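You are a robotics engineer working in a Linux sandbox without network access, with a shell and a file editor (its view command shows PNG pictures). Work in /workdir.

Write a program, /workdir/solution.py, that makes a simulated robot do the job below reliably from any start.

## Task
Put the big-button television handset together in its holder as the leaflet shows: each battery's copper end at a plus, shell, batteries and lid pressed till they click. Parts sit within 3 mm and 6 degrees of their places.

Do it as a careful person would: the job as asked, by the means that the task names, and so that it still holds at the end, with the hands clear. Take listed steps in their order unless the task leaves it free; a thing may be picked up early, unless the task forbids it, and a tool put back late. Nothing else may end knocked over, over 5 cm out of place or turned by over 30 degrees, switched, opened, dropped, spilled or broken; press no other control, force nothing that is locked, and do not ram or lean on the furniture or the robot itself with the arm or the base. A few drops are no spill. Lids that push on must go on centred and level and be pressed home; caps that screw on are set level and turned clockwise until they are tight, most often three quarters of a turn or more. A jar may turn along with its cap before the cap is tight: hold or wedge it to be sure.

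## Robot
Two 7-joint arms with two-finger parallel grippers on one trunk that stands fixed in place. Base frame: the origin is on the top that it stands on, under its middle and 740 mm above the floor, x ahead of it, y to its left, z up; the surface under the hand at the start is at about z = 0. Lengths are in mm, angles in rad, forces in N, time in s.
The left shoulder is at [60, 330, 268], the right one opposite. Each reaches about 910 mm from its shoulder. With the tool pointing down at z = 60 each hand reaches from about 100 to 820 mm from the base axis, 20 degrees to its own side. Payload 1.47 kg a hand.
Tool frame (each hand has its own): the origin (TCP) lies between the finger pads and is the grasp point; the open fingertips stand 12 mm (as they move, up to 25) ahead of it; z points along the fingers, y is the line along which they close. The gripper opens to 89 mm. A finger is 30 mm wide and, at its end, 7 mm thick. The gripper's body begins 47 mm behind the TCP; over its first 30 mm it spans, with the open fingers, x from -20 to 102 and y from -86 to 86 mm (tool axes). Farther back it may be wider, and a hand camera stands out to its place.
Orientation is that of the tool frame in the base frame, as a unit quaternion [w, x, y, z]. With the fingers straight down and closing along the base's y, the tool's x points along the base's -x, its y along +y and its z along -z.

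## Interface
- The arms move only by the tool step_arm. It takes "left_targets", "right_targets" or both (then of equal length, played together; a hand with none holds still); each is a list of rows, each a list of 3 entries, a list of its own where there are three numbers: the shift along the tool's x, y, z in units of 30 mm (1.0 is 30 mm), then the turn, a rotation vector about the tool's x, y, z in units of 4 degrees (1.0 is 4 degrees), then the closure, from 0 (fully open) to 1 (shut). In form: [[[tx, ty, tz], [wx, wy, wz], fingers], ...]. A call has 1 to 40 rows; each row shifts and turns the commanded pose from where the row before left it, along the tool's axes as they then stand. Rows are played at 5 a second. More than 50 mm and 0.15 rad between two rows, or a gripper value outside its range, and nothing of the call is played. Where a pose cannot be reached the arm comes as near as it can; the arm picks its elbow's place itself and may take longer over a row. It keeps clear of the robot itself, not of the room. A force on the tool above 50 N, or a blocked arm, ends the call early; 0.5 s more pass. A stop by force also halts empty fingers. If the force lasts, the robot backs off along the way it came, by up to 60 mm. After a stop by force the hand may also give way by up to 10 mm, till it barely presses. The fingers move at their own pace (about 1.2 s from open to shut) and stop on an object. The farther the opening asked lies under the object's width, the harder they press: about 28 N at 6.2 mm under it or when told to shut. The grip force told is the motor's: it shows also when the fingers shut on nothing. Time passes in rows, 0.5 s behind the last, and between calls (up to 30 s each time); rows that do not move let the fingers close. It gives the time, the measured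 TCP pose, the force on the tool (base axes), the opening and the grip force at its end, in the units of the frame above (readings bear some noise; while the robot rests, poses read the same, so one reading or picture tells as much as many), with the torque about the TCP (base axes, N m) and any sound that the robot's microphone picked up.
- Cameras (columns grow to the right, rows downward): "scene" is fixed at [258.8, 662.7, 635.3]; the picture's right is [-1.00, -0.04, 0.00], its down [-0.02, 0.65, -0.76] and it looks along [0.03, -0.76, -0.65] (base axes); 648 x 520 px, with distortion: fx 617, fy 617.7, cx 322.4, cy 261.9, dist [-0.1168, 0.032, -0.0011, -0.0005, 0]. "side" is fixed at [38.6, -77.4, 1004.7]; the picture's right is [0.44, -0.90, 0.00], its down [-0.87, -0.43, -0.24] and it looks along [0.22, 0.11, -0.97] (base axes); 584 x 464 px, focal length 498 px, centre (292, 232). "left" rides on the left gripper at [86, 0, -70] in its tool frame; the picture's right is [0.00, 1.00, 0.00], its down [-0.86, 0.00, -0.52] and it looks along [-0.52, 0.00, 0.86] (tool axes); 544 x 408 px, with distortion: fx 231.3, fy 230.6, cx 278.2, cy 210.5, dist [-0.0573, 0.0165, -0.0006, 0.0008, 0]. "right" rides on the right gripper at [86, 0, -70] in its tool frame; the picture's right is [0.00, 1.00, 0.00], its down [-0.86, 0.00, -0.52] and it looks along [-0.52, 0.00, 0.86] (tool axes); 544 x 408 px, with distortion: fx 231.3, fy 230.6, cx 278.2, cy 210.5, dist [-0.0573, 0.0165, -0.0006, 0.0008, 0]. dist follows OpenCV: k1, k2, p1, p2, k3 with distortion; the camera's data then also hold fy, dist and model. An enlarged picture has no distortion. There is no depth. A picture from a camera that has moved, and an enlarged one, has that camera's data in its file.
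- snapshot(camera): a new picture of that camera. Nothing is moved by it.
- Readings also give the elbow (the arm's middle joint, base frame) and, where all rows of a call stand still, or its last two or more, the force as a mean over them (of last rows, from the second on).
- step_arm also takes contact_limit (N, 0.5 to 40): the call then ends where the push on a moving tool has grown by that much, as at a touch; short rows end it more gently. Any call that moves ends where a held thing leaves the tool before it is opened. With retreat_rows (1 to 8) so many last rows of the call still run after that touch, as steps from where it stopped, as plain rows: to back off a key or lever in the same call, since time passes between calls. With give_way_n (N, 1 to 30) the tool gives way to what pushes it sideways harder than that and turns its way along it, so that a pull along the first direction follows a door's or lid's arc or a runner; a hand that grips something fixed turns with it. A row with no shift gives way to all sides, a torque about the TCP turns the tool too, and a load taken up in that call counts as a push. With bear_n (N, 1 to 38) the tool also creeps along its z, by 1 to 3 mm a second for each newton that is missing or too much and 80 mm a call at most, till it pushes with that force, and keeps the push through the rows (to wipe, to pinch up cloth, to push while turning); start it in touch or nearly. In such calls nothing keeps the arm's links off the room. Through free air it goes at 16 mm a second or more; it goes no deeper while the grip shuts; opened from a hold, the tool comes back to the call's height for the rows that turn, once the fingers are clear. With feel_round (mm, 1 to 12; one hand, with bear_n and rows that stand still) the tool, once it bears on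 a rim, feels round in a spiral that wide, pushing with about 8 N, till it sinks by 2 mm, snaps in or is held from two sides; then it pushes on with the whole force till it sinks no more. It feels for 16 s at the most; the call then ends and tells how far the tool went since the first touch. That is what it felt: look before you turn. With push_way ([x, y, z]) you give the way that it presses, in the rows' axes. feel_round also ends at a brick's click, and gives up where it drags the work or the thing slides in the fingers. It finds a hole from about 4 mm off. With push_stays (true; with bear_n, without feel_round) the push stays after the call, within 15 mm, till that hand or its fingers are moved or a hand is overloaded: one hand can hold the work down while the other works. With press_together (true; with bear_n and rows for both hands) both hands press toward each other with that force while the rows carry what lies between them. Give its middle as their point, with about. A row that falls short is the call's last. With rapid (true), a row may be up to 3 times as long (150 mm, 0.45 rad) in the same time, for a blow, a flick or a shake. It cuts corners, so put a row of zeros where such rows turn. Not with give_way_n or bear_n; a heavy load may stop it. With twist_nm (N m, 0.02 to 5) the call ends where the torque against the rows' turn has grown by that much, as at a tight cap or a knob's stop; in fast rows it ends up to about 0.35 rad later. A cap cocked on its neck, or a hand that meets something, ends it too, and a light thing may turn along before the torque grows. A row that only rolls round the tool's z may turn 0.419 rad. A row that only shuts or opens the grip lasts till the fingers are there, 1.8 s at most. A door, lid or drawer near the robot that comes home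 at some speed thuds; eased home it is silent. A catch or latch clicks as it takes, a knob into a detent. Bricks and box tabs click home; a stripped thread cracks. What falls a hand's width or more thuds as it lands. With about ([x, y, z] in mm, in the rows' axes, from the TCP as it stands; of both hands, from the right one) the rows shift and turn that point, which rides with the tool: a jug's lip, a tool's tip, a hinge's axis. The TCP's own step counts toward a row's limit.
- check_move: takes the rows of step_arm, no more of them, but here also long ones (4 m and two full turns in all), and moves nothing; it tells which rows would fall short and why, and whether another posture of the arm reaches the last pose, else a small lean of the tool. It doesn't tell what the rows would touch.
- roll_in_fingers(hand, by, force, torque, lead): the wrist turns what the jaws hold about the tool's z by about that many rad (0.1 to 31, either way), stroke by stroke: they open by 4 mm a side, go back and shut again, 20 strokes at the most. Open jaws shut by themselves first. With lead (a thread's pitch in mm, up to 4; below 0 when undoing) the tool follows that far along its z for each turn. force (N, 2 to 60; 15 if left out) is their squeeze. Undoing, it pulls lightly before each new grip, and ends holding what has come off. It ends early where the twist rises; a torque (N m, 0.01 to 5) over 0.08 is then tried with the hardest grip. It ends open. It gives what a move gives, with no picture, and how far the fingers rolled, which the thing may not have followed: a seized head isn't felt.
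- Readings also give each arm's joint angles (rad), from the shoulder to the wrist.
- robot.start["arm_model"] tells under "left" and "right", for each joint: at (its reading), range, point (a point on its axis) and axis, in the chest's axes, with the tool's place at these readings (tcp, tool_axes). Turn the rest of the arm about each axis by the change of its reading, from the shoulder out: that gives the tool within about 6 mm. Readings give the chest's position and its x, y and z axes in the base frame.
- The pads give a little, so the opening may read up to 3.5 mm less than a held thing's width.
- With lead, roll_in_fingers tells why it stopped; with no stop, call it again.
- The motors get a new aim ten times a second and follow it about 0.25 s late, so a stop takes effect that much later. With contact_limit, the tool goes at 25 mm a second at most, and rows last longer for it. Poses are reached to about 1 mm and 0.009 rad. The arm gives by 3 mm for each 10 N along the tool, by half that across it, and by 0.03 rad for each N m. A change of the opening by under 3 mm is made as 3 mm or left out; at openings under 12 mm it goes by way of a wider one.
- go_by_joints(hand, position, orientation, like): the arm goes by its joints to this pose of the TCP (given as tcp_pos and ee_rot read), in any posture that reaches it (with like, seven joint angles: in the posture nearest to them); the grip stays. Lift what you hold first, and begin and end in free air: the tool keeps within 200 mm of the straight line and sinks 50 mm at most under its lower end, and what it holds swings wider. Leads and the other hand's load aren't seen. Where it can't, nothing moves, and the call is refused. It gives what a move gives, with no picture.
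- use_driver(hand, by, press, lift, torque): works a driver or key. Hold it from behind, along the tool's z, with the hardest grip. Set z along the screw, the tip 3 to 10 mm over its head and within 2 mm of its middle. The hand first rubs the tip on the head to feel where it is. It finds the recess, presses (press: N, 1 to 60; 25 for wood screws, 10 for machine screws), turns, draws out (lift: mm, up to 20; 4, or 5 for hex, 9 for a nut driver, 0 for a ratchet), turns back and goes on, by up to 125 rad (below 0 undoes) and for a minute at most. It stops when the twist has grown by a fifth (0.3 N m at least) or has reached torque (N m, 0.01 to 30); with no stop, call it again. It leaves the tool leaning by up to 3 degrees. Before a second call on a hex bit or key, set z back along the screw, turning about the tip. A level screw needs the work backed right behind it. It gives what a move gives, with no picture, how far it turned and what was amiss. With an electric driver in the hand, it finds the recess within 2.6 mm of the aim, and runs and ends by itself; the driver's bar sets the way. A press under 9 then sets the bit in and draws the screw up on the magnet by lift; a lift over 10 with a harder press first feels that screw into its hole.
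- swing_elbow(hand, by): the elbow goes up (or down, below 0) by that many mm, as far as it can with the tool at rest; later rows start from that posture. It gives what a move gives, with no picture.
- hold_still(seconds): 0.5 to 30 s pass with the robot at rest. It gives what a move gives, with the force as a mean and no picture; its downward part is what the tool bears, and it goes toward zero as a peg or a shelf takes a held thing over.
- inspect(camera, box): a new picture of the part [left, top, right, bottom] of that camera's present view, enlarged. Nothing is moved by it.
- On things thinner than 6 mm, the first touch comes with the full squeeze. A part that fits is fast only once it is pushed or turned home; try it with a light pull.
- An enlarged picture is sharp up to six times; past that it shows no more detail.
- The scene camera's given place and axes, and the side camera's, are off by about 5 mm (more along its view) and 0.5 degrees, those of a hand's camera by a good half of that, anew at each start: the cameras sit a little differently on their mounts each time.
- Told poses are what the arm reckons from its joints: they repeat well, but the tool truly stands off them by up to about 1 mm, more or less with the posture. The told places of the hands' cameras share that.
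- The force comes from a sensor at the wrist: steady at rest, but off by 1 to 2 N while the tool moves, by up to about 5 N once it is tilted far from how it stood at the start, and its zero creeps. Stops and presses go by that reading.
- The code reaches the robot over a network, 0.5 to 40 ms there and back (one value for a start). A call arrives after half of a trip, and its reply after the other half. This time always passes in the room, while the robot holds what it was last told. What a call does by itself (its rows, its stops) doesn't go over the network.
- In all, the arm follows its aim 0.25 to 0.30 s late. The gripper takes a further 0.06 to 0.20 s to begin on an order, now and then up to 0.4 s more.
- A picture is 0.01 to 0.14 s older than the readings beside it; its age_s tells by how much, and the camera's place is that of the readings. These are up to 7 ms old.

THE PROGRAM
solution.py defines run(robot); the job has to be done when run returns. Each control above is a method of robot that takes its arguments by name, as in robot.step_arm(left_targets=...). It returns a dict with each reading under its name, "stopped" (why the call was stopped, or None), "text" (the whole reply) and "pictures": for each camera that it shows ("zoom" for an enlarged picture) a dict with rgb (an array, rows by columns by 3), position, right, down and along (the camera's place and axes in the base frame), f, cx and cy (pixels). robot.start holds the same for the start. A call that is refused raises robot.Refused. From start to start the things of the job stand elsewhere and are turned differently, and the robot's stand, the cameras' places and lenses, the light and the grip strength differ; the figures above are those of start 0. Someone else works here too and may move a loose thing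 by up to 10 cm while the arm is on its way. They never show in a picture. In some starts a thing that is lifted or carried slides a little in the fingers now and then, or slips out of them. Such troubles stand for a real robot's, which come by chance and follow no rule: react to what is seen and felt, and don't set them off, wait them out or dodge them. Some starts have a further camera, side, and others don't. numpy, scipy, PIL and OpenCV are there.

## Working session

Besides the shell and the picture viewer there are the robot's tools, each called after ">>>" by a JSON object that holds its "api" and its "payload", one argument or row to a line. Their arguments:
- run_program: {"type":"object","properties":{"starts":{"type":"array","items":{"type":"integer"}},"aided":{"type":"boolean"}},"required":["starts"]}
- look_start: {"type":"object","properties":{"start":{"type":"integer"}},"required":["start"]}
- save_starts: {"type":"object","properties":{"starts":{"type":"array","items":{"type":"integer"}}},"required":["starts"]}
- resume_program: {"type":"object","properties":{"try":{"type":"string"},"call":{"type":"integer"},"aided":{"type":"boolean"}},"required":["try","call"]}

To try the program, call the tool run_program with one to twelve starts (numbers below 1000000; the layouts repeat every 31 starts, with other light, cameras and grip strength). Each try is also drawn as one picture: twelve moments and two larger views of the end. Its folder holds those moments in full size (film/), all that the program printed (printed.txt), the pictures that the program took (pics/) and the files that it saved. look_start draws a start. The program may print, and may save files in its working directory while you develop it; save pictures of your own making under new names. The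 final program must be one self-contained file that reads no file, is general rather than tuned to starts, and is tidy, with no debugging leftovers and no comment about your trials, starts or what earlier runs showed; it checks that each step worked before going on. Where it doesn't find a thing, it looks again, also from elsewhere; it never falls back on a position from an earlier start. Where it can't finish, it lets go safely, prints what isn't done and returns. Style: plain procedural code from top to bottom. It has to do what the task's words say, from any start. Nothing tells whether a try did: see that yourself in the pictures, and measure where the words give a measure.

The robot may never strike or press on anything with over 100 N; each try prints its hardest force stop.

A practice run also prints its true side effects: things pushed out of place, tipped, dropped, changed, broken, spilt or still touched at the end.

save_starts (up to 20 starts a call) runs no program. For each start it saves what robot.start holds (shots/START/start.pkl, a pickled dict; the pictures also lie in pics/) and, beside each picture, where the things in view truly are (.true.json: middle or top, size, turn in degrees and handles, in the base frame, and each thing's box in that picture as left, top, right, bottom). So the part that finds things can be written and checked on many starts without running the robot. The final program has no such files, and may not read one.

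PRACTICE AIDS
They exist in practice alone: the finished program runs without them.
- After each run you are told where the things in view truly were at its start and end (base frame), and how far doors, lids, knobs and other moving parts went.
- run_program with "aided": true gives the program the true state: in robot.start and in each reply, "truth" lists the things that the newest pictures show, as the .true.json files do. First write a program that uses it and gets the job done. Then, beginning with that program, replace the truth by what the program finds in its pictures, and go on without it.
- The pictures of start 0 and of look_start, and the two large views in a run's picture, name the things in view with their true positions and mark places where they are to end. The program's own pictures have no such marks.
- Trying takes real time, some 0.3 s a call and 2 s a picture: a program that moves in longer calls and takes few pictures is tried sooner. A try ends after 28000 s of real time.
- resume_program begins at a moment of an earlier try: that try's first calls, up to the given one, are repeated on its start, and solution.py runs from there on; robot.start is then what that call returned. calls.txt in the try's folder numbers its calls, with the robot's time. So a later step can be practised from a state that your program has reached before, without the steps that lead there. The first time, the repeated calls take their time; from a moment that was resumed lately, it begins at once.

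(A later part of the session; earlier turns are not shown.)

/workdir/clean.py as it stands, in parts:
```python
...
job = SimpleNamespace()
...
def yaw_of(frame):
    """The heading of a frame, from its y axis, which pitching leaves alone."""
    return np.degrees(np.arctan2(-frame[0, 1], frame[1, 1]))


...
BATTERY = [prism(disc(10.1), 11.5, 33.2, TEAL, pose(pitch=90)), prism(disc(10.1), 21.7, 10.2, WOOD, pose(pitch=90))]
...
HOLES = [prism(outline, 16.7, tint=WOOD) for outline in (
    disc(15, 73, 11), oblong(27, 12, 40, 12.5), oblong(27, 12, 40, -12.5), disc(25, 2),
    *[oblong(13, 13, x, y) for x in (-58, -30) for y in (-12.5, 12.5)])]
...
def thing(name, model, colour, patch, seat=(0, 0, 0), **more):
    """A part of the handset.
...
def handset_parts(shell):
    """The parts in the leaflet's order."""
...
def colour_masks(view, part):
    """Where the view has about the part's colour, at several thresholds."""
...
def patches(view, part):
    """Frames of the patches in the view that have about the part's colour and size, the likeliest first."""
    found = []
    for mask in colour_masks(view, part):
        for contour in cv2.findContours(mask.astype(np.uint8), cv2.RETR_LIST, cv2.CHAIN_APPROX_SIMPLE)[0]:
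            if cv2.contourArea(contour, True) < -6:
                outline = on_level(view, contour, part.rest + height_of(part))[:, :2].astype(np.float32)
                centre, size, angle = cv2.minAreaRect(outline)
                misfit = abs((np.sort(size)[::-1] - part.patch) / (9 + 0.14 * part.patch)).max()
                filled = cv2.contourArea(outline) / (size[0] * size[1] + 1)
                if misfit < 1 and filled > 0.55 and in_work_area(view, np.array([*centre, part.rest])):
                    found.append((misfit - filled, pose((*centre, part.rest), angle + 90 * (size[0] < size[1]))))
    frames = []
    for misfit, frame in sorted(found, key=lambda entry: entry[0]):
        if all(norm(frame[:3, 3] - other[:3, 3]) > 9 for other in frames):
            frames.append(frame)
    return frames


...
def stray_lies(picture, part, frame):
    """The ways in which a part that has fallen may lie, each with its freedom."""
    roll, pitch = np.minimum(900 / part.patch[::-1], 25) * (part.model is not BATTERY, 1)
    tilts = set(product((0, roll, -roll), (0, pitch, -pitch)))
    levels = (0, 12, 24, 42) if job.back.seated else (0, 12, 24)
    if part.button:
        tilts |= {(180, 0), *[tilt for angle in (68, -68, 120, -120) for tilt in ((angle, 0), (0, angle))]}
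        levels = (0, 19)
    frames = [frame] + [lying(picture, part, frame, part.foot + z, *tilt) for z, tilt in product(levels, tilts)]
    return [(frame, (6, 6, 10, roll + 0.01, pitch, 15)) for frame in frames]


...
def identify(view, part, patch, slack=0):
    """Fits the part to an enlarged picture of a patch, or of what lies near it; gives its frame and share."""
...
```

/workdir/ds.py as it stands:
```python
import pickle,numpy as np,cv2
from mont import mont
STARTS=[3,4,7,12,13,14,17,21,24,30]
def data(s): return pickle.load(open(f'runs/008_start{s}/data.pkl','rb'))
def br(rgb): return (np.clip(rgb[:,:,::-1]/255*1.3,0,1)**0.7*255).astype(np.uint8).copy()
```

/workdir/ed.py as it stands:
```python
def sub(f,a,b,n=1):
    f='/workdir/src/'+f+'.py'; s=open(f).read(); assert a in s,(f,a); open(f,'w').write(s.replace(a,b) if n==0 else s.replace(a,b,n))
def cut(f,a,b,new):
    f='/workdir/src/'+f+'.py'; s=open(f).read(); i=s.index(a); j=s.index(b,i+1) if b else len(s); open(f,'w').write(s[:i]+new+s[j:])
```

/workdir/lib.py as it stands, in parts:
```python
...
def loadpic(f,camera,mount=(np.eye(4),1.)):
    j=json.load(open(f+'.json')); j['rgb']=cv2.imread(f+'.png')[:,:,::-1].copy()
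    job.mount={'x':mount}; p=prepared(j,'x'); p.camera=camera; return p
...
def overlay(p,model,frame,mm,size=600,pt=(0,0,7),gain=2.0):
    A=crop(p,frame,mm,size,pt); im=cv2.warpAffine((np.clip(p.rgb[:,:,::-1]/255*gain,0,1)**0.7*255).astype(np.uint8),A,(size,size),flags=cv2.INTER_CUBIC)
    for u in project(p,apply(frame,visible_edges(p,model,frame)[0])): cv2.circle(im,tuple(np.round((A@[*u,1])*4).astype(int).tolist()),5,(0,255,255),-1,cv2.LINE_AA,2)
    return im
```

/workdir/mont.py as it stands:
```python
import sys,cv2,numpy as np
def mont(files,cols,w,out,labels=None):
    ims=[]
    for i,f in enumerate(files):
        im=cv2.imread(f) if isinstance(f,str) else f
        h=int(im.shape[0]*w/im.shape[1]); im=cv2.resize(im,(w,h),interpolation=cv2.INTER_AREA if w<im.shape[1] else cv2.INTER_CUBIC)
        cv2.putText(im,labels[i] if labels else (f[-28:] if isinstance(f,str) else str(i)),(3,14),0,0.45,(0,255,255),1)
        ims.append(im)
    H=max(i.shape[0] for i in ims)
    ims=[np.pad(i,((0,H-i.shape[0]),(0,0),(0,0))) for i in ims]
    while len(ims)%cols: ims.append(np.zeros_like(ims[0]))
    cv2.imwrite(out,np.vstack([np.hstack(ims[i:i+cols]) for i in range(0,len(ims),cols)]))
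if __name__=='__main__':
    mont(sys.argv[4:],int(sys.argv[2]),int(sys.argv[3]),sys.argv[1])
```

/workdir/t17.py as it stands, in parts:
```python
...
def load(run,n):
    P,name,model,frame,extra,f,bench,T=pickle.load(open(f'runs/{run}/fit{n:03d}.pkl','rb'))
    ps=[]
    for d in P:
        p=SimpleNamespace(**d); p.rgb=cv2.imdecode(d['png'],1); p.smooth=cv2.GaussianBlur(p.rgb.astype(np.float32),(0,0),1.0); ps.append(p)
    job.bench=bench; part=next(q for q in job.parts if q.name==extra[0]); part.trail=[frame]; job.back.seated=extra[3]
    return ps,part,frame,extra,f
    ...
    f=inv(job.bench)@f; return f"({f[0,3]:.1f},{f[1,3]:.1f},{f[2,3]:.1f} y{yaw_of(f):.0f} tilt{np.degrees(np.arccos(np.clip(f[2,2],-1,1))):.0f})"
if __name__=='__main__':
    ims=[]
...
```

```bash
cd /workdir && cat src/x_debug.py drop_o.py lg.sh rs.py fv.py; ls runs | tail -20
```

```text
# ======== development only
import pickle,time,sys
np.set_printoptions(precision=2,suppress=True,linewidth=170)
_log=open('log.txt','w'); _n=[0]; _calls=[0]
def log(*a): print(f"[{_calls[0]} {job.now['time_s']:.0f}s]",*a,file=_log,flush=True)
def fs(f):
    return f"({f[0,3]:.2f},{f[1,3]:.2f},{f[2,3]:.2f} y{yaw_of(f):.2f} t{np.degrees(np.arcsin(f[2,0])):.1f},{np.degrees(np.arcsin(f[2,1])):.1f})"
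def fb(f): return fs(f if job.bench is None else inv(job.bench)@f)
_fit=fit; _quiet=[False]
def _show(who,pictures,model,frame,f,sh,extra=None):
    _n[0]+=1
    name=next((k for k,v in globals().items() if v is model),'shell')
    log(f'fit#{_n[0]}',who,name,f'{sh:.2f}',fb(f),'d',fs(inv(frame)@f))
    ims=[]
    for p in pictures:
        im=(np.clip(p.rgb[:,:,::-1]/255*1.3,0,1)**0.7*255).astype(np.uint8).copy()
        pts=visible_edges(p,model,f)[0]
        for u in project(p,apply(f,pts)): cv2.circle(im,tuple(np.round(u*4).astype(int).tolist()),3,(0,255,255),-1,cv2.LINE_AA,2)
        ims.append(im)
    if extra is not None: pickle.dump(([{**{k:v for k,v in vars(p).items() if k not in('smooth','rgb')},'png':cv2.imencode('.png',p.rgb)[1]} for p in pictures],name,model,frame,extra,f,job.bench,tool(job.hand or 'left')),open(f'fit{_n[0]:03d}.pkl','wb'))
    cv2.imwrite(f'fit{_n[0]:03d}.jpg',np.hstack(ims))
def fit(pictures,model,frame,freedom,reach=1.5):
    f,sh=_fit(pictures,model,frame,freedom,reach)
    if not _quiet[0]: _show(sys._getframe(1).f_code.co_name,pictures,model,frame,f,sh,(freedom,reach) if SAVE else None)
    return f,sh
_match=match
def match(pictures,part,frame,turns,span):
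    _quiet[0]=True; f,sh=_match(pictures,part,frame,turns,span); _quiet[0]=False
    _show(sys._getframe(1).f_code.co_name.replace('<genexpr>','identify')+'*'*bool(part.trail),pictures,part.model,frame,f,sh,(part.name,list(turns),span,job.back.seated) if part.trail or SAVE else None)
    return f,sh
class _Robot:
    def __init__(s,r): s.r=r; s.start=r.start; s.Refused=r.Refused
    def __getattr__(s,k):
        def f(**a):
            r=getattr(s.r,k)(**a); _calls[0]+=1
            if k not in('inspect','snapshot','check_move'):
                h=a.get('hand') or ('left' if 'left_targets' in a else 'right' if 'right_targets' in a else job.hand); job.now.update(r)
                o={x:y for x,y in a.items() if 'targets' not in x}
                ex={x:y for x,y in r.items() if not x.startswith(('left','right','chest','head','stop')) and x not in('text','pictures','time_s','stopped','truth')}
                fr=sys._getframe(1); names=[]
                while fr and len(names)<5: names.append(fr.f_code.co_name); fr=fr.f_back
                log(k[:4],h[0],'/'.join(n for n in names if n not in('call','play','w'))[:24],len(a.get(h+'_targets',[])),fb(tool(h)),'F',np.round(r[h+'_force'],1),'o',r[h+'_opening'],"J%.1f,%.1f,%.1f"%tuple(r[h+'_joint angles'][:3]),o or '',(r['stopped'] or '').split('; the comm')[0],str(ex or '').replace('\n',' '))
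            return r
        return f
def _wrap(name):
    g=globals()[name]
    def w(*a,**k):
        if name=='pick_up' and not a[0].tipping: save_state()
        r=g(*a,**k)
        if name=='go' and not r: log('GO FAILED',a[0],fb(a[1]),'at',fb(tool(a[0])),np.round(job.now[a[0]+'_joint angles'],2))
        if name=='calibrate' and a[0] in job.mount: m=job.mount[a[0]]; log('mount',m[0][:3,3],np.degrees(turn_of(m[0])),round(m[1],4),'bench',fs(job.bench))
        if name=='plan': log('==== plan',a[0].name,job.hand,a[0].turn,a[0].slant,'TIP' if a[0].tipping else 'TRAIL' if a[0].trail else '',fb(a[0].place))
        if name in('locate','grasp','sits_well','lower_in','shows_seated') and not r:
            log('!!!! FAILED',name,a[0].name); say(name[:4],a[0])
        if name=='go' and not r and not QUIET: print(_calls[0],'go',str(job.now['stopped']).split('): ')[-1][4:16],end='; ')
        if name=='drag': say('drag',a[0])
        if name=='set_down': say('tip' if a[0].tipping else 'down',a[0])
        return r
    globals()[name]=w
def save_state():
    fv={k:{a:(b if a not in('rgb','smooth') else getattr(b,'shape',b)) for a,b in vars(v).items()} for k,v in job.first_views.items()}
    pickle.dump(dict(mount=job.mount,closure=job.closure,aim=job.aim,bench=job.bench,hand=job.hand,le=job.leaflet_end,fv=fv,parts=[{k:getattr(p,k) for k in('place','seated','seat','trail','failed','way','barred')} for p in [job.shell]+job.parts]),open(f'state{_calls[0]:04d}.pkl','wb'))
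def load_state(robot,S):
    job.robot,job.now=robot,dict(robot.start)
    job.shell=thing("front shell", HOLES, None, (196, 56), spots=[(-45, 0), (45, 0)]); job.parts=handset_parts(job.shell)
    job.back=job.parts[9]; job.clicks=0; job.load=None; job.leaflet_end=S.get('le',-300)
    for k in('mount','closure','aim','bench','hand'): setattr(job,k,S[k])
    job.first_views={k:SimpleNamespace(**{**v,'rgb':np.zeros(v['rgb'],np.uint8)}) for k,v in S['fv'].items()}
    for p,d in zip([job.shell]+job.parts,S['parts']): vars(p).update(d); p.failed=list(p.failed); p.barred=list(p.barred)
SAVE=False; QUIET=False
def say(what,part): print(what,end=' ') if QUIET else print(_calls[0],what,part.name.replace(' button',''),end='; ')
for _k in('go','calibrate','plan','pick_up','locate','grasp','sits_well','lower_in','shows_seated','set_down','drag'): _wrap(_k)
_pa=plus_ahead
def plus_ahead(p,s):
    r=_pa(p,s); log('plus',r); cv2.imwrite('plus.jpg',p.rgb[:,:,::-1]); return r
_ir=in_reach
def in_reach(h,g,*a):
    r=_ir(h,g,*a)
    if not r: log('no reach',sys._getframe(1).f_code.co_name,h,fb(g))
    return r
_hc=has_colour
def has_colour(v,p,f):
    r=_hc(v,p,f)
    if not r: log('no colour',p.name,fb(f))
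    return r
_run=run
def run(robot): _run(_Robot(robot))

import random
_drop={}; _play=play; _assemble=assemble
def play(hand,frames,**o):
    if _drop and job.closure[hand]==1 and frames is getattr(job,'way',None) and sys._getframe(3).f_code.co_name=='put_in':
        part,d=_drop.pop('it')
        dense=[frames[0]]
        for f in frames[1:]: dense+=line(dense[-1],f,4)
        i=next(k for k,f in enumerate(dense) if norm((f-dense[-1])[:2,3])<=d and f[2,3]>=min(CROSSING,dense[-1][2,3])-1)
        a=path(hand,[f for f in (raised(job.aim[hand],CROSSING-job.aim[hand][2,3]),dense[i])]); b=line(dense[i],dense[min(i+10,len(dense)-1)],24)[:2]
        fr=a+b; rows=rows_through(hand,fr)
        while len(rows)>38: call('step_arm',**{hand+'_targets':rows[:10]}); rows=rows[10:]
        for r in rows[-len(b)-1:]: r[2]=1-(part.width+12)/89
        call('step_arm',**{hand+'_targets':rows}); job.aim[hand]=tool(hand); set_opening(hand,0)
        log('#### DROP',part.name,d,fb(dense[i]@part.held)); print('|',part.name[:3]+part.name.split()[1][:3],_calls[0],end=': ')
        return {'stopped':'dropped'}
    return _play(hand,frames,**o)
def assemble(part):
    rng=random.Random(int(abs(job.bench[0,3]*1e5))+len(part.name)*7+[p.name for p in job.parts].index(part.name))
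    if part.name in DROPS: _drop['it']=(part,rng.uniform(*DROPS[part.name]))
    _assemble(part)
DROPS={n:(15,90) for n in('first rocker','second rocker','big button','orange button','green button','yellow button','blue button','circuit board','back shell','first battery','second battery','battery lid')}
DROPS['round button']=(20,200)
QUIET=True
DROPS={k:v for k,v in DROPS.items() if k in ('circuit board','back shell','first battery','second battery','battery lid')}
#!/bin/bash
# lg.sh run from to [width]
awk -v a=$2 -v b=$3 '/^\[/{split(substr($1,2),x," "); n=x[1]+0} n>=a&&n<=b&&/^\[/' runs/$1/log.txt | sed -E "s/step //; s/\{.contact_limit.: 4(.0)?\}//; s/stopped in row ([0-9]+) \([a-z]+ hand\): the force on the tool changed.*/TOUCH \1/; s/\/assem[a-z]*//; s/ +/ /g" | cut -c1-${4:-150}
"""rs.py RUN CALL [body.py]: build a solution that resumes from a saved state"""
import sys,base64,subprocess,glob
run,call=sys.argv[1],int(sys.argv[2])
S=base64.b64encode(open(max(f for f in glob.glob(f"runs/{run}/state*.pkl") if int(f[-8:-4])<=call),"rb").read()).decode()
body=open(sys.argv[3]).read() if len(sys.argv)>3 else ''
open('/tmp/extra.py','w').write(f'''
import base64
def begin(robot):
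    load_state(robot,pickle.loads(base64.b64decode("{S}")))
    _calls[0]={call}; job.now.setdefault('time_s',0); call("hold_still",seconds=0.5)
def find_holder(): pass
def calibrate_hands(): pass
_as0=assemble
def assemble(part):
    if not part.seated: _as0(part)
_cb=check_buttons; _rm=read_marks
def check_buttons(b):
    if not job.parts[8].seated and not SKIP: _cb(b)
def read_marks(b):
    if not SKIP or not READ: _rm(b)
SKIP=False; READ=False
'''+body)
subprocess.run(['./mk.sh','/tmp/extra.py'])
import sys
from mont import mont
d=sys.argv[1]; ns=sys.argv[4:]
mont([f'runs/{d}/fit{int(n):03d}.jpg' for n in ns],int(sys.argv[2]),int(sys.argv[3]),'v/a.png',ns)
027_start42
027_start46
027_start47
028_start23
029_start23
030_start23
031_start32
031_start36
031_start39
031_start48
032_start39
033_start48
034_start31
034_start34
034_start43
034_start44
034_start52
034_start55
034_start56
034_start61
```

```bash
cd /workdir && ./lg.sh 034_start43 255 330 200
```

```text
[255 350s] ==== plan back shell left 0 (0, 0, 0) (116.01,-175.02,-0.04 y138.18 t0.0,0.0)
[256 353s] l go 13 (-0.59,-0.88,86.33 y0.16 t0.1,0.0) F [0.4 0.1 0.5] o 60.0 J-0.1,-0.0,-0.3 
[258 353s] fit#89 measure_base shell 0.50 (-0.72,-0.52,0.02 y-0.07 t0.0,-0.0) d (-0.05,-0.08,0.00 y-0.10 t0.0,-0.0)
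[259 358s] l go 20 (116.49,-174.73,63.83 y138.20 t-0.1,0.1) F [0.3 0.1 0.5] o 76.0 J0.2,0.6,-0.4 
[261 358s] fit#90 locate BACK 0.83 (115.48,-175.00,-0.04 y138.17 t-0.0,-0.0) d (0.41,0.34,0.00 y-0.01 t-0.0,-0.0)
[262 361s] l creep/grasp 13 (115.86,-174.80,28.53 y138.20 t0.3,-0.1) F [0.3 0. 0.6] o 69.9 J0.1,0.6,-0.4 
[263 363s] l set_opening/holding 1 (115.86,-174.80,28.63 y138.20 t0.3,-0.1) F [0.7 0. 0.6] o 55.9 J0.1,0.6,-0.4 
[264 364s] swin l straighten/go/put_in 0 (115.65,-175.01,28.73 y138.20 t0.3,0.0) F [0.4 0. 0.4] o 55.9 J-0.0,0.6,-0.2 {'hand': 'left', 'by': 300} 
[265 369s] l go/put_in 21 (3.43,-8.18,72.33 y6.06 t0.0,-0.1) F [0. 0. 0.4] o 68.4 J-0.4,0.0,-0.0 
[266 371s] l set_opening 1 (3.99,-8.60,72.13 y5.96 t0.0,-0.1) F [ 0.3 -0.1 0.4] o 0.0 J-0.4,0.0,-0.0 
[266 371s] #### DROP back shell 30.200506514429847 (14.38,-23.03,49.47 y17.86 t-0.0,-0.0)
[266 371s] GO FAILED left (-1.05,-0.52,69.59 y-0.07 t-0.0,-0.0) at (3.99,-8.60,72.13 y5.96 t0.0,-0.1) [-0.39 0.04 -0.02 2.51 0. 0.6 -2.66]
[267 372s] l set_opening/holding 1 (4.06,-8.53,72.13 y5.96 t0.0,-0.1) F [ 0.3 -0.1 0.4] o 0.0 J-0.4,0.0,-0.0 
[268 373s] l set_opening/holding 1 (3.99,-8.60,72.13 y5.96 t0.0,-0.1) F [ 0.3 -0.1 0.2] o 0.0 J-0.4,0.0,-0.0 
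[269 375s] l set_opening/let_go 1 (4.06,-8.53,72.03 y5.96 t0.0,-0.1) F [ 0.4 -0.1 0.3] o 63.8 J-0.4,0.0,-0.0 
[270 376s] l slide/lift 4 (3.43,-8.03,102.23 y5.96 t0.0,-0.1) F [ 0.1 -0.1 0.3] o 63.8 J-0.4,-0.0,-0.0 
[271 377s] l go 2 (-0.73,-0.60,86.73 y0.27 t0.0,-0.1) F [ 0.3 -0.1 0.4] o 80.2 J-0.4,-0.0,-0.0 
[273 377s] fit#91 shows_seated BACK 0.22 (-0.81,-1.69,23.05 y0.42 t0.0,0.0) d (-0.08,-1.17,0.03 y0.48 t0.0,0.0)
[273 377s] !!!! FAILED shows_seated back shell
[275 381s] l go 16 (25.25,12.85,223.23 y89.79 t14.8,0.2) F [ 0. -0.2 -0.2] o 88.9 J-0.5,-0.2,-0.1 
[277 381s] fit#92 identify* BACK 0.27 (39.50,-41.70,14.97 y45.63 t-9.5,12.1) d (18.31,19.69,-0.06 y-8.07 t-9.5,12.1)
[278 381s] fit#93 identify* BACK 0.37 (16.54,-49.65,13.36 y-148.26 t-1.1,23.9) d (-12.36,8.67,-1.68 y173.40 t-1.1,23.9)
[279 381s] fit#94 identify* BACK 0.47 (6.55,-15.66,0.04 y-167.92 t-0.0,-0.0) d (-5.79,17.45,-15.00 y169.11 t-0.0,-0.0)
[280 381s] fit#95 identify* BACK 0.60 (1.47,-0.42,-1.30 y-179.48 t1.4,10.9) d (-2.95,10.23,-16.34 y172.90 t1.4,10.9)
[282 401s] l go 3 (1.58,20.61,166.23 y90.47 t0.1,-0.0) F [0.6 0. 0.5] o 88.9 J-0.5,-0.2,0.0 
[283 401s] fit#96 identify* BACK 0.55 (1.73,2.98,-0.02 y0.24 t0.0,-0.0) d (-0.24,-3.10,1.90 y179.98 t1.3,10.9)
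[285 408s] l go 15 (83.90,-39.39,221.13 y-179.72 t-14.8,-0.2) F [ 0.3 0.1 -0.1] o 88.9 J-0.5,0.2,0.1 
[287 408s] fit#97 identify* BACK 0.32 (22.36,-49.64,8.50 y-140.55 t-1.8,-20.0) d (1.76,28.80,-6.53 y165.75 t-1.8,-20.0)
[288 408s] fit#98 identify* BACK 0.34 (15.15,-38.93,5.43 y-149.81 t4.7,-20.9) d (-6.81,17.94,-9.61 y171.85 t4.7,-20.9)
[289 408s] fit#99 identify* BACK 0.44 (3.32,-14.29,8.72 y-167.78 t-3.7,-7.7) d (-8.23,19.98,-6.32 y169.25 t-3.7,-7.7)
[290 408s] fit#100 identify* BACK 0.55 (-11.63,1.97,-5.08 y1.97 t-5.7,-2.2) d (-15.62,14.33,-20.11 y-5.64 t-5.7,-2.2)
[292 430s] l go 13 (-1.01,-201.00,241.43 y89.74 t-14.9,0.2) F [0.7 0.2 0.7] o 88.9 J-0.3,0.3,0.4 
[295 432s] l go 5 (-0.56,-21.46,241.83 y90.18 t-14.8,-0.0) F [0.7 0.1 0.8] o 88.9 J-0.5,-0.2,0.2 
[298 434s] l go 6 (-190.38,-100.96,240.83 y90.17 t-14.8,-0.1) F [0.7 0.2 1. ] o 88.9 J-0.3,-0.5,0.5 
[301 435s] swin l straighten/go/look_down 0 (-190.02,-101.04,241.13 y90.17 t-14.8,-0.1) F [0.8 0. 0.9] o 88.9 J-0.1,-0.4,0.3 {'hand': 'left', 'by': 300} 
[302 438s] l go 10 (190.31,-10.05,250.13 y89.79 t15.0,0.2) F [ 0.2 -0.5 -0.4] o 88.9 J-0.4,0.3,-0.3 
[305 441s] l go 10 (-171.04,-186.42,253.83 y89.96 t-0.2,-0.3) F [0.5 0.1 0.2] o 88.9 J0.0,-0.3,0.2 
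[308 443s] l go 6 (60.43,-236.62,253.93 y90.11 t-0.1,-0.2) F [0.3 0. 0.3] o 88.9 J-0.1,0.3,0.1 
[311 447s] l go 15 (-118.61,130.39,240.43 y-179.90 t-14.9,0.4) F [ 0.2 0.3 -0.1] o 88.9 J-0.5,-0.6,-0.2 
[314 451s] l go 19 (-0.34,-81.78,240.73 y89.86 t-14.9,0.3) F [0.6 0.1 0.9] o 88.9 J-0.2,-0.0,0.1 
[316 460s] l go 38 (-549.83,-182.87,298.83 y-90.15 t-0.1,-0.1) F [0.3 0. 0.4] o 88.9 J0.9,-0.4,0.4 
```

```bash
cd /workdir && rm -f v/a.png; python fv.py 034_start43 2 640 95 96 99 100; ./lg.sh 034_start44 313 335 160 | grep -v "set_opening"
```

```text
[313 374s] #### DROP back shell 40.37599341277789 (-26.07,-28.68,49.65 y10.44 t0.0,-0.0)
[313 374s] GO FAILED left (0.30,-0.51,69.43 y179.96 t-0.0,0.0) at (0.76,-0.83,77.67 y179.63 t-0.2,0.1) [ 0.88 0.28 0.17 2.16 -0.07 0.71 -0.48]
[317 379s] l slide/lift 4 (0.96,-0.43,107.57 y179.63 t-0.2,0.1) F [-0.1 -0.2 -0.2] o 63.7 J0.9,0.2,0.2 
[318 380s] l go 2 (0.86,-0.43,86.57 y-179.89 t0.2,0.2) F [-0.3 -0.2 0.1] o 79.4 J0.9,0.3,0.2 
[320 380s] fit#123 shows_seated BACK 0.22 (2.32,-0.49,22.93 y-0.64 t0.1,0.0) d (1.81,0.02,-0.07 y-0.60 t0.1,0.0)
[320 380s] !!!! FAILED shows_seated back shell
[322 384s] l go 16 (-23.52,-85.81,221.57 y90.18 t-15.1,-0.0) F [-0.2 -0.3 -0.1] o 88.9 J0.9,-0.2,0.3 
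[324 384s] fit#124 identify* BACK 0.29 (-28.05,-38.97,15.28 y-160.04 t-6.4,-0.4) d (22.22,5.37,0.21 y-178.87 t-6.4,-0.4)
[325 384s] fit#125 identify* BACK 0.42 (-20.94,-51.14,13.60 y-4.36 t0.2,-2.8) d (6.55,-18.69,-1.47 y-16.90 t0.2,-2.8)
[326 384s] fit#126 identify* BACK 0.42 (1.22,1.16,-0.86 y170.36 t-5.6,16.9) d (18.58,16.65,-15.94 y164.11 t-5.6,16.9)
[327 384s] fit#127 identify* BACK 0.38 (3.62,14.95,2.26 y-171.54 t6.7,16.4) d (3.10,15.46,-12.81 y-171.50 t6.7,16.4)
[328 384s] fit#128 identify BATTERY 0.78 (139.20,-71.96,5.32 y128.87 t-0.0,-0.0) d (1.44,0.11,0.00 y0.36 t-0.0,-0.0)
[328 384s] fit#129 identify BATTERY 0.56 (145.63,-79.72,5.30 y-52.70 t0.0,0.0) d (-1.36,0.09,-0.02 y-1.21 t0.0,0.0)
[329 384s] fit#130 identify BATTERY 0.47 (254.50,-70.88,13.32 y-104.00 t0.0,-0.0) d (6.39,-8.65,8.00 y-0.48 t0.0,-0.0)
[329 384s] fit#131 identify BATTERY 0.76 (256.90,-60.97,13.31 y75.96 t-0.0,-0.0) d (-6.19,8.63,7.99 y-0.53 t-0.0,-0.0)
[331 407s] l go 16 (-76.36,-25.56,222.67 y-179.90 t14.9,0.1) F [-0.2 -0.4 0. ] o 88.9 J0.8,-0.3,0.1 
[333 407s] fit#132 identify* BACK 0.56 (-19.90,-49.39,7.53 y-4.28 t2.2,0.9) d (6.04,4.87,7.46 y177.81 t2.2,0.9)
[334 407s] fit#133 identify* BACK 0.30 (-25.95,-34.07,23.21 y-171.77 t-6.0,-5.9) d (25.78,9.33,8.13 y169.40 t-6.0,-5.9)
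[335 407s] fit#134 identify* BACK 0.55 (-20.65,-49.26,6.56 y-4.38 t-0.2,1.2) d (7.25,-16.92,-8.51 y-16.92 t-0.2,1.2)
```

View /workdir/v/a.png

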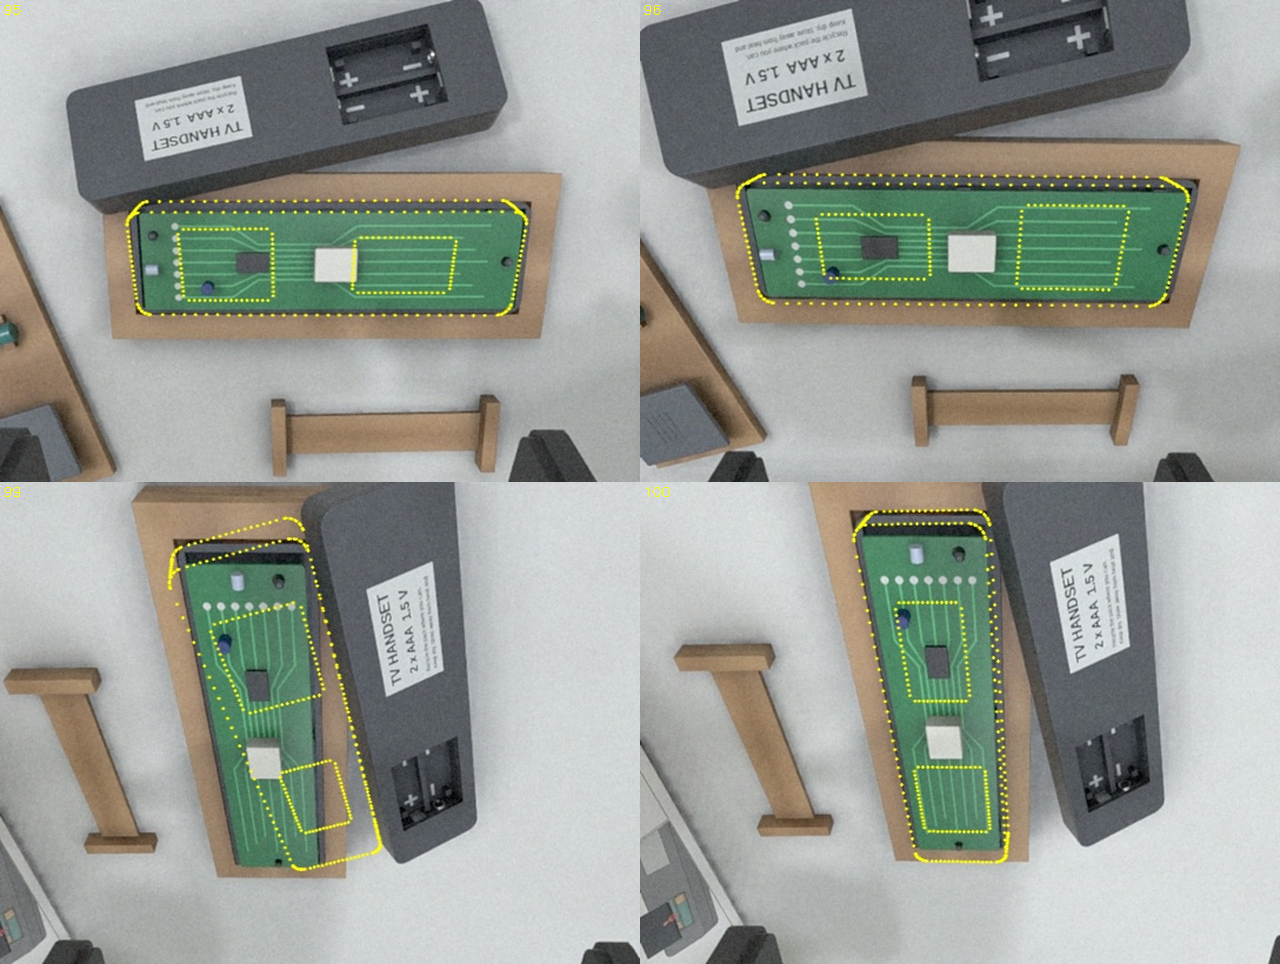

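```bash
cd /workdir && cat lib.py; ls runs/034_start43/pics | sed -n 1,400p | grep -v zoom | grep png | tail -14; ls runs/034_start43 | grep -v fit | head -40; cat t21.py | head -40
```

```text
import glob,os
_src=''.join(open(f).read() for f in sorted(glob.glob('/workdir/src/[a-w]*_*.py')))
open('/tmp/_lib.py','w').write(_src)
exec(compile(_src,'/tmp/_lib.py','exec'))
job.mount={}; job.bench=None; job.closure={'left':0.,'right':0.}; job.hand=None
from ds import *
def up(p,toolpose=None,opening=88.7,mount=None):
    """upgrade a dataset picture"""
    q=SimpleNamespace(**vars(p)); q.smooth=cv2.GaussianBlur(q.rgb.astype(np.float32),(0,0),1.0)
    q.grain=1.5+1.5*np.median(norm(q.smooth[2:]-q.smooth[:-2],axis=2)); q.in_front=[]
    if toolpose is not None:
        x,y,z,w=Rotation.from_matrix(toolpose[:3,:3]).as_quat()
        job.now={q.camera+'_opening':opening,q.camera+'_ee_rot':[w,x,y,z],q.camera+'_tcp_pos':toolpose[:3,3]}
        q.in_front=in_front(q.camera)
    if mount is not None: q.pose=q.pose@mount[0]; q.focal=q.focal*mount[1]
    return q
def drawfit(p,model,frame,im=None,crop=None,z=2):
    im=cv2.resize(br(p.rgb),None,fx=z,fy=z,interpolation=cv2.INTER_CUBIC) if im is None else im
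    pts,_,_=visible_edges(p,model,frame)
    for u in (project(p,apply(frame,pts))+.5)*z-.5: cv2.circle(im,tuple(np.round(u*4).astype(int).tolist()),4,(0,255,255),-1,cv2.LINE_AA,2)
    if crop:
        c=(project(p,frame[:3,3]+[0,0,7])*z).astype(int); r=int(crop/pixel_size(p,frame)*z/2)
        im=cv2.getRectSubPix(im,(2*r,2*r),(float(c[0]),float(c[1])))
    return im
np.set_printoptions(precision=2,suppress=True,linewidth=170)
import json
def loadpic(f,camera,mount=(np.eye(4),1.)):
    j=json.load(open(f+'.json')); j['rgb']=cv2.imread(f+'.png')[:,:,::-1].copy()
    job.mount={'x':mount}; p=prepared(j,'x'); p.camera=camera; return p
def crop(p,frame,mm,size=600,pt=(0,0,7)):
    c=project(p,apply(frame,pt)); r=mm/pixel_size(p,frame)/2; z=size/2/r
    A=np.array([[z,0,size/2-z*c[0]],[0,z,size/2-z*c[1]]]); return A
def overlay(p,model,frame,mm,size=600,pt=(0,0,7),gain=2.0):
    A=crop(p,frame,mm,size,pt); im=cv2.warpAffine((np.clip(p.rgb[:,:,::-1]/255*gain,0,1)**0.7*255).astype(np.uint8),A,(size,size),flags=cv2.INTER_CUBIC)
    for u in project(p,apply(frame,visible_edges(p,model,frame)[0])): cv2.circle(im,tuple(np.round((A@[*u,1])*4).astype(int).tolist()),5,(0,255,255),-1,cv2.LINE_AA,2)
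    return im
007_left.png
024_left.png
085_left.png
252_left.png
312_left.png
323_left.png
331_left.png
334_left.png
338_left.png
342_left.png
345_left.png
348_left.png
351_left.png
354_left.png
calls.txt
film
film.png
log.txt
pics
printed.txt
solution.py
state0035.pkl
state0048.pkl
state0061.pkl
state0076.pkl
state0087.pkl
state0101.pkl
state0114.pkl
state0125.pkl
state0138.pkl
state0152.pkl
state0163.pkl
state0176.pkl
state0199.pkl
state0226.pkl
state0236.pkl
state0254.pkl
from lib import *
import time
R='runs/026_start18/pics/'
bench=pose((354.11,-140.26,-0.11),-90)
model=HOLES+RIM+POSTS
for a in (19,25,30,35):
    P=[loadpic(R+f'{k:03d}_zoom','right') for k in (a,a+1)]
    for dz in (-9,0,9):
        t=time.time()
        fr=pose(along_sight(P[0],apply(bench,(0,0,17)),17+dz)-(0,0,17),yaw_of(bench))
        f,s=search(P[0],model,[fr],8)
        out=[]
        for k in range(3):
            f,sh=fit(P,model,f,(5,5,5,1,1,2),2.5); e=inv(bench)@f
            out.append(f'{sh:.2f} {e[:3,3]} {np.degrees(turn_of(e))}')
        print(a,dz,round(s,2),' | '.join(out),round(time.time()-t,2))
```

```bash
cd /workdir && ls runs/034_start44/pics | grep -v zoom | grep png | tail -12 | tr '\n' ' '; cat > t22.py <<'E'
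from lib import *
import pickle,sys
def setup(run,call):
    S=pickle.load(open(max(f for f in glob.glob(f"runs/{run}/state*.pkl") if int(f[-8:-4])<=call),"rb"))
    job.shell=thing("front shell", HOLES, None, (196, 56), spots=[(-45, 0), (45, 0)]); job.parts=handset_parts(job.shell); job.back=job.parts[9]; job.bench=S['bench']
    for p,d in zip([job.shell]+job.parts,S['parts']): vars(p).update(d)
    return S
if __name__=='__main__':
  ims=[]
  for run,call,pics in (('034_start43',266,(323,331)),('034_start44',313,None)):
    S=setup(run,call); part=job.back; part.trail=[job.bench]
    fs=sorted(f for f in glob.glob(f'runs/{run}/pics/*_left.png'))[-10:]
    for f in fs[:2]:
        v=loadpic(f[:-4],'left',S['mount']['left'])
        ms=colour_masks(v,part)
        row=[v.rgb[:,:,::-1]]+[cv2.cvtColor(ms[k].astype(np.uint8)*255,cv2.COLOR_GRAY2BGR) for k in (0,1,2)]
        ims.append(np.hstack(row)); print(f,[ (inv(job.bench)@p)[:3,3] for p in patches(v,part)])
  cv2.imwrite('v/a.png',cv2.resize(np.vstack(ims),None,fx=.7,fy=.7,interpolation=cv2.INTER_AREA))
E
rm -f v/a.png; python t22.py
```

```text
245_right.png 270_right.png 358_left.png 368_left.png 377_left.png 380_left.png 384_left.png 387_left.png 390_left.png 397_left.png 400_left.png 403_left.png runs/034_start43/pics/312_left.png []
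runs/034_start43/pics/323_left.png []
runs/034_start44/pics/358_left.png []
runs/034_start44/pics/368_left.png [array([-13.69, -44.75,   0.07])]
```

View /workdir/v/a.png

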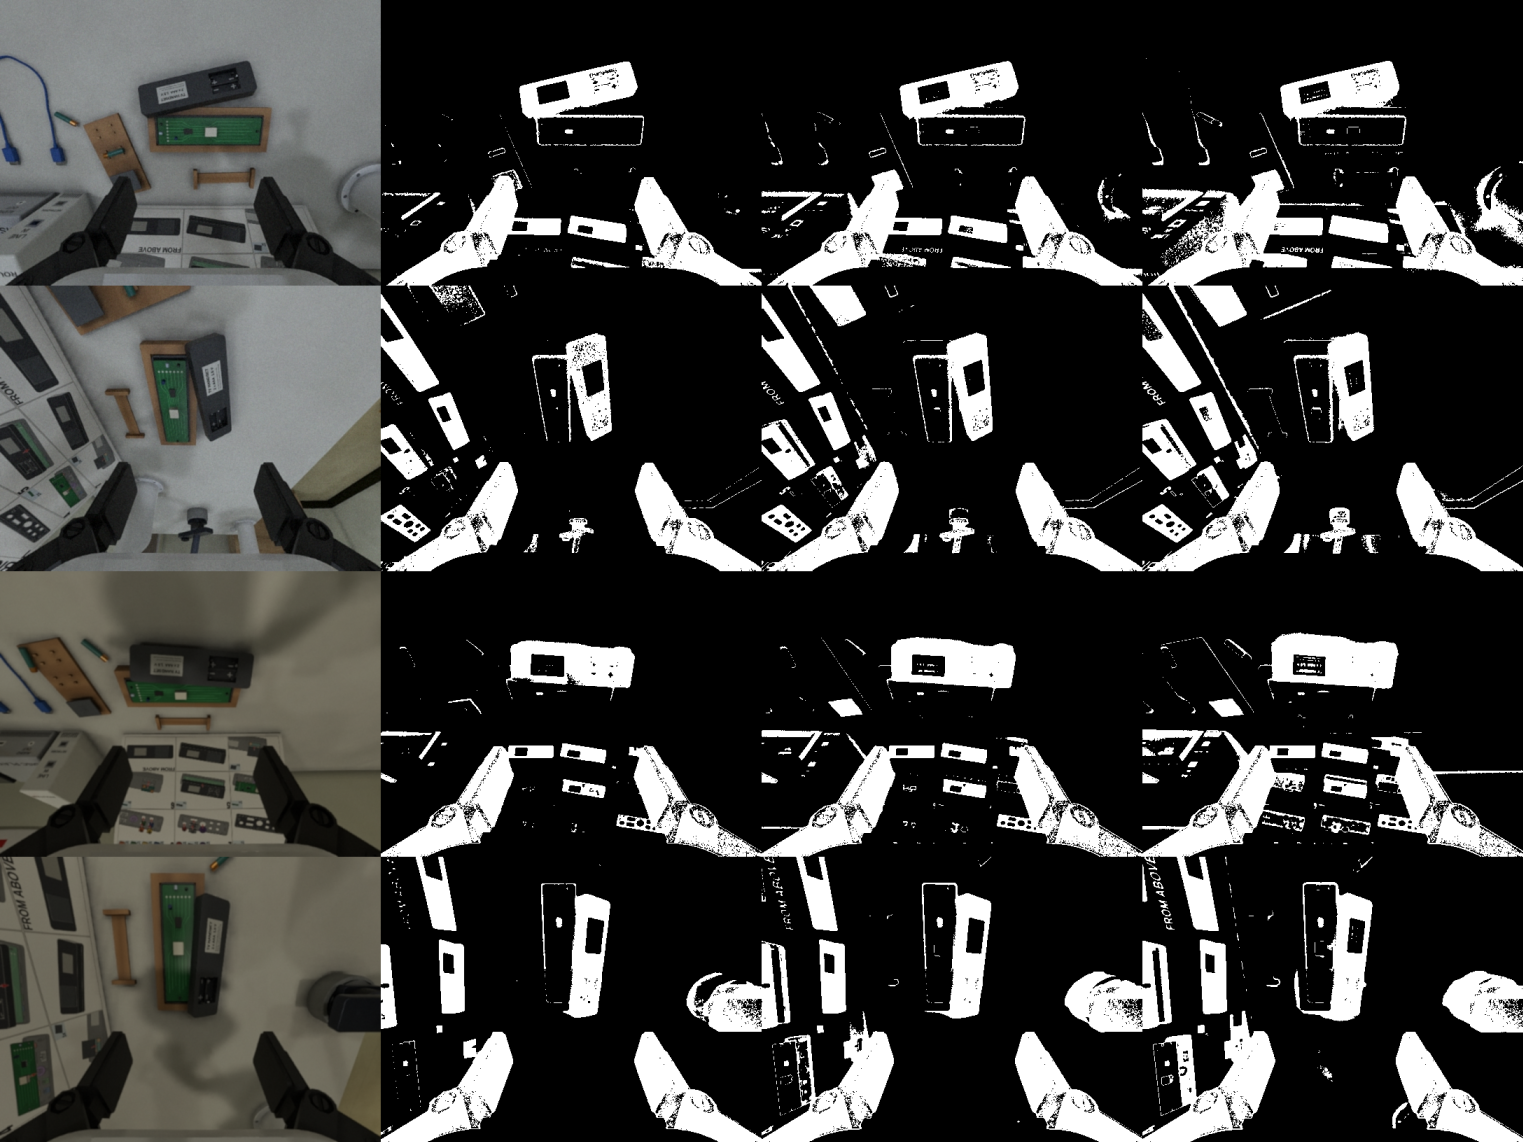

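```bash
cd /workdir && cp -r src src_034 && python - <<'E'
from ed import *
sub('e_find','''    found = []
    for mask in colour_masks(view, part):
        for contour in cv2.findContours(mask.astype(np.uint8), cv2.RETR_LIST, cv2.CHAIN_APPROX_SIMPLE)[0]:
''','''    found, astray = [], bool(part.trail)
    for mask in colour_masks(view, part):
        mask = cv2.morphologyEx(mask.astype(np.uint8), cv2.MORPH_OPEN, np.ones([1 + astray * (part.patch[1] // 20) * 2] * 2))
        for contour in cv2.findContours(mask, cv2.RETR_LIST, cv2.CHAIN_APPROX_SIMPLE)[0]:
''')
sub('e_find','if misfit < 1 and filled','if misfit < 1 + 0.6 * astray and filled')
sub('e_find','''    roll, pitch = np.minimum(900 / part.patch[::-1], 25) * (part.model is not BATTERY, 1)
    tilts = set(product((0, roll, -roll), (0, pitch, -pitch)))
''','''    roll, pitch = np.minimum(900 / part.patch[::-1], 25) * (part.model is not BATTERY, 1)
    tilts = set(product((0, roll, -roll, 2 * roll, -2 * roll), (0, pitch, -pitch)))
''')
E
cat > t23.py <<'E'
from t22 import *
import time
def pk(run,n):
    P,name,model,frame,extra,f,bench,tl=pickle.load(open(f'runs/{run}/fit{n:03d}.pkl','rb'))
    out=[]
    for d in P:
        d=dict(d); rgb=cv2.imdecode(d.pop('png'),1); p=SimpleNamespace(**d,rgb=rgb); p.smooth=cv2.GaussianBlur(rgb.astype(np.float32),(0,0),1.0); out.append(p)
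    return out,frame,extra,f,bench
def fs(f): return f"({f[0,3]:.1f},{f[1,3]:.1f},{f[2,3]:.1f} y{yaw_of(f):.1f} t{np.degrees(np.arcsin(f[2,0])):.1f},{np.degrees(np.arcsin(f[2,1])):.1f})"
if __name__=='__main__':
  ims=[]
  for run,call,pic,n in (('034_start43',266,312,92),('034_start43',266,323,97),('034_start44',313,358,124),('034_start44',313,368,132)):
    S=setup(run,call); part=job.back; part.trail=[job.bench]
    v=loadpic(f'runs/{run}/pics/{pic}_left','left',S['mount']['left'])
    P=pk(run,n)[0]
    enlarge=lambda *a: P[0]
    import lib; lib.enlarge=enlarge
    for p in patches(v,part)[:1]:
        t=time.time(); f,sh=identify(v,part,p)
        print(run,pic,fs(inv(job.bench)@p),'->',fs(inv(job.bench)@f),round(sh,2),round(time.time()-t,1))
        ims.append(overlay(P[0],part.model,f,260,500,gain=1.3))
  cv2.imwrite('v/a.png',np.hstack(ims))
E
rm -f v/a.png; python t23.py
```

```text
034_start43 312 (24.9,-75.2,0.0 y12.2 t0.0,0.0) -> (23.1,-66.9,11.2 y12.1 t-0.2,25.5) 0.93 4.8
034_start43 323 (16.9,-67.3,0.0 y12.1 t0.0,0.0) -> (23.1,-66.6,11.3 y12.2 t0.2,25.7) 0.91 5.0
034_start44 358 (-20.5,-51.4,0.1 y176.4 t0.0,0.0) -> (-20.3,-45.1,14.5 y-4.2 t0.0,32.6) 0.91 4.6
034_start44 368 (-21.2,-48.8,0.1 y175.8 t0.0,0.0) -> (-20.3,-45.1,14.8 y-4.3 t-0.0,32.8) 0.88 4.8
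```

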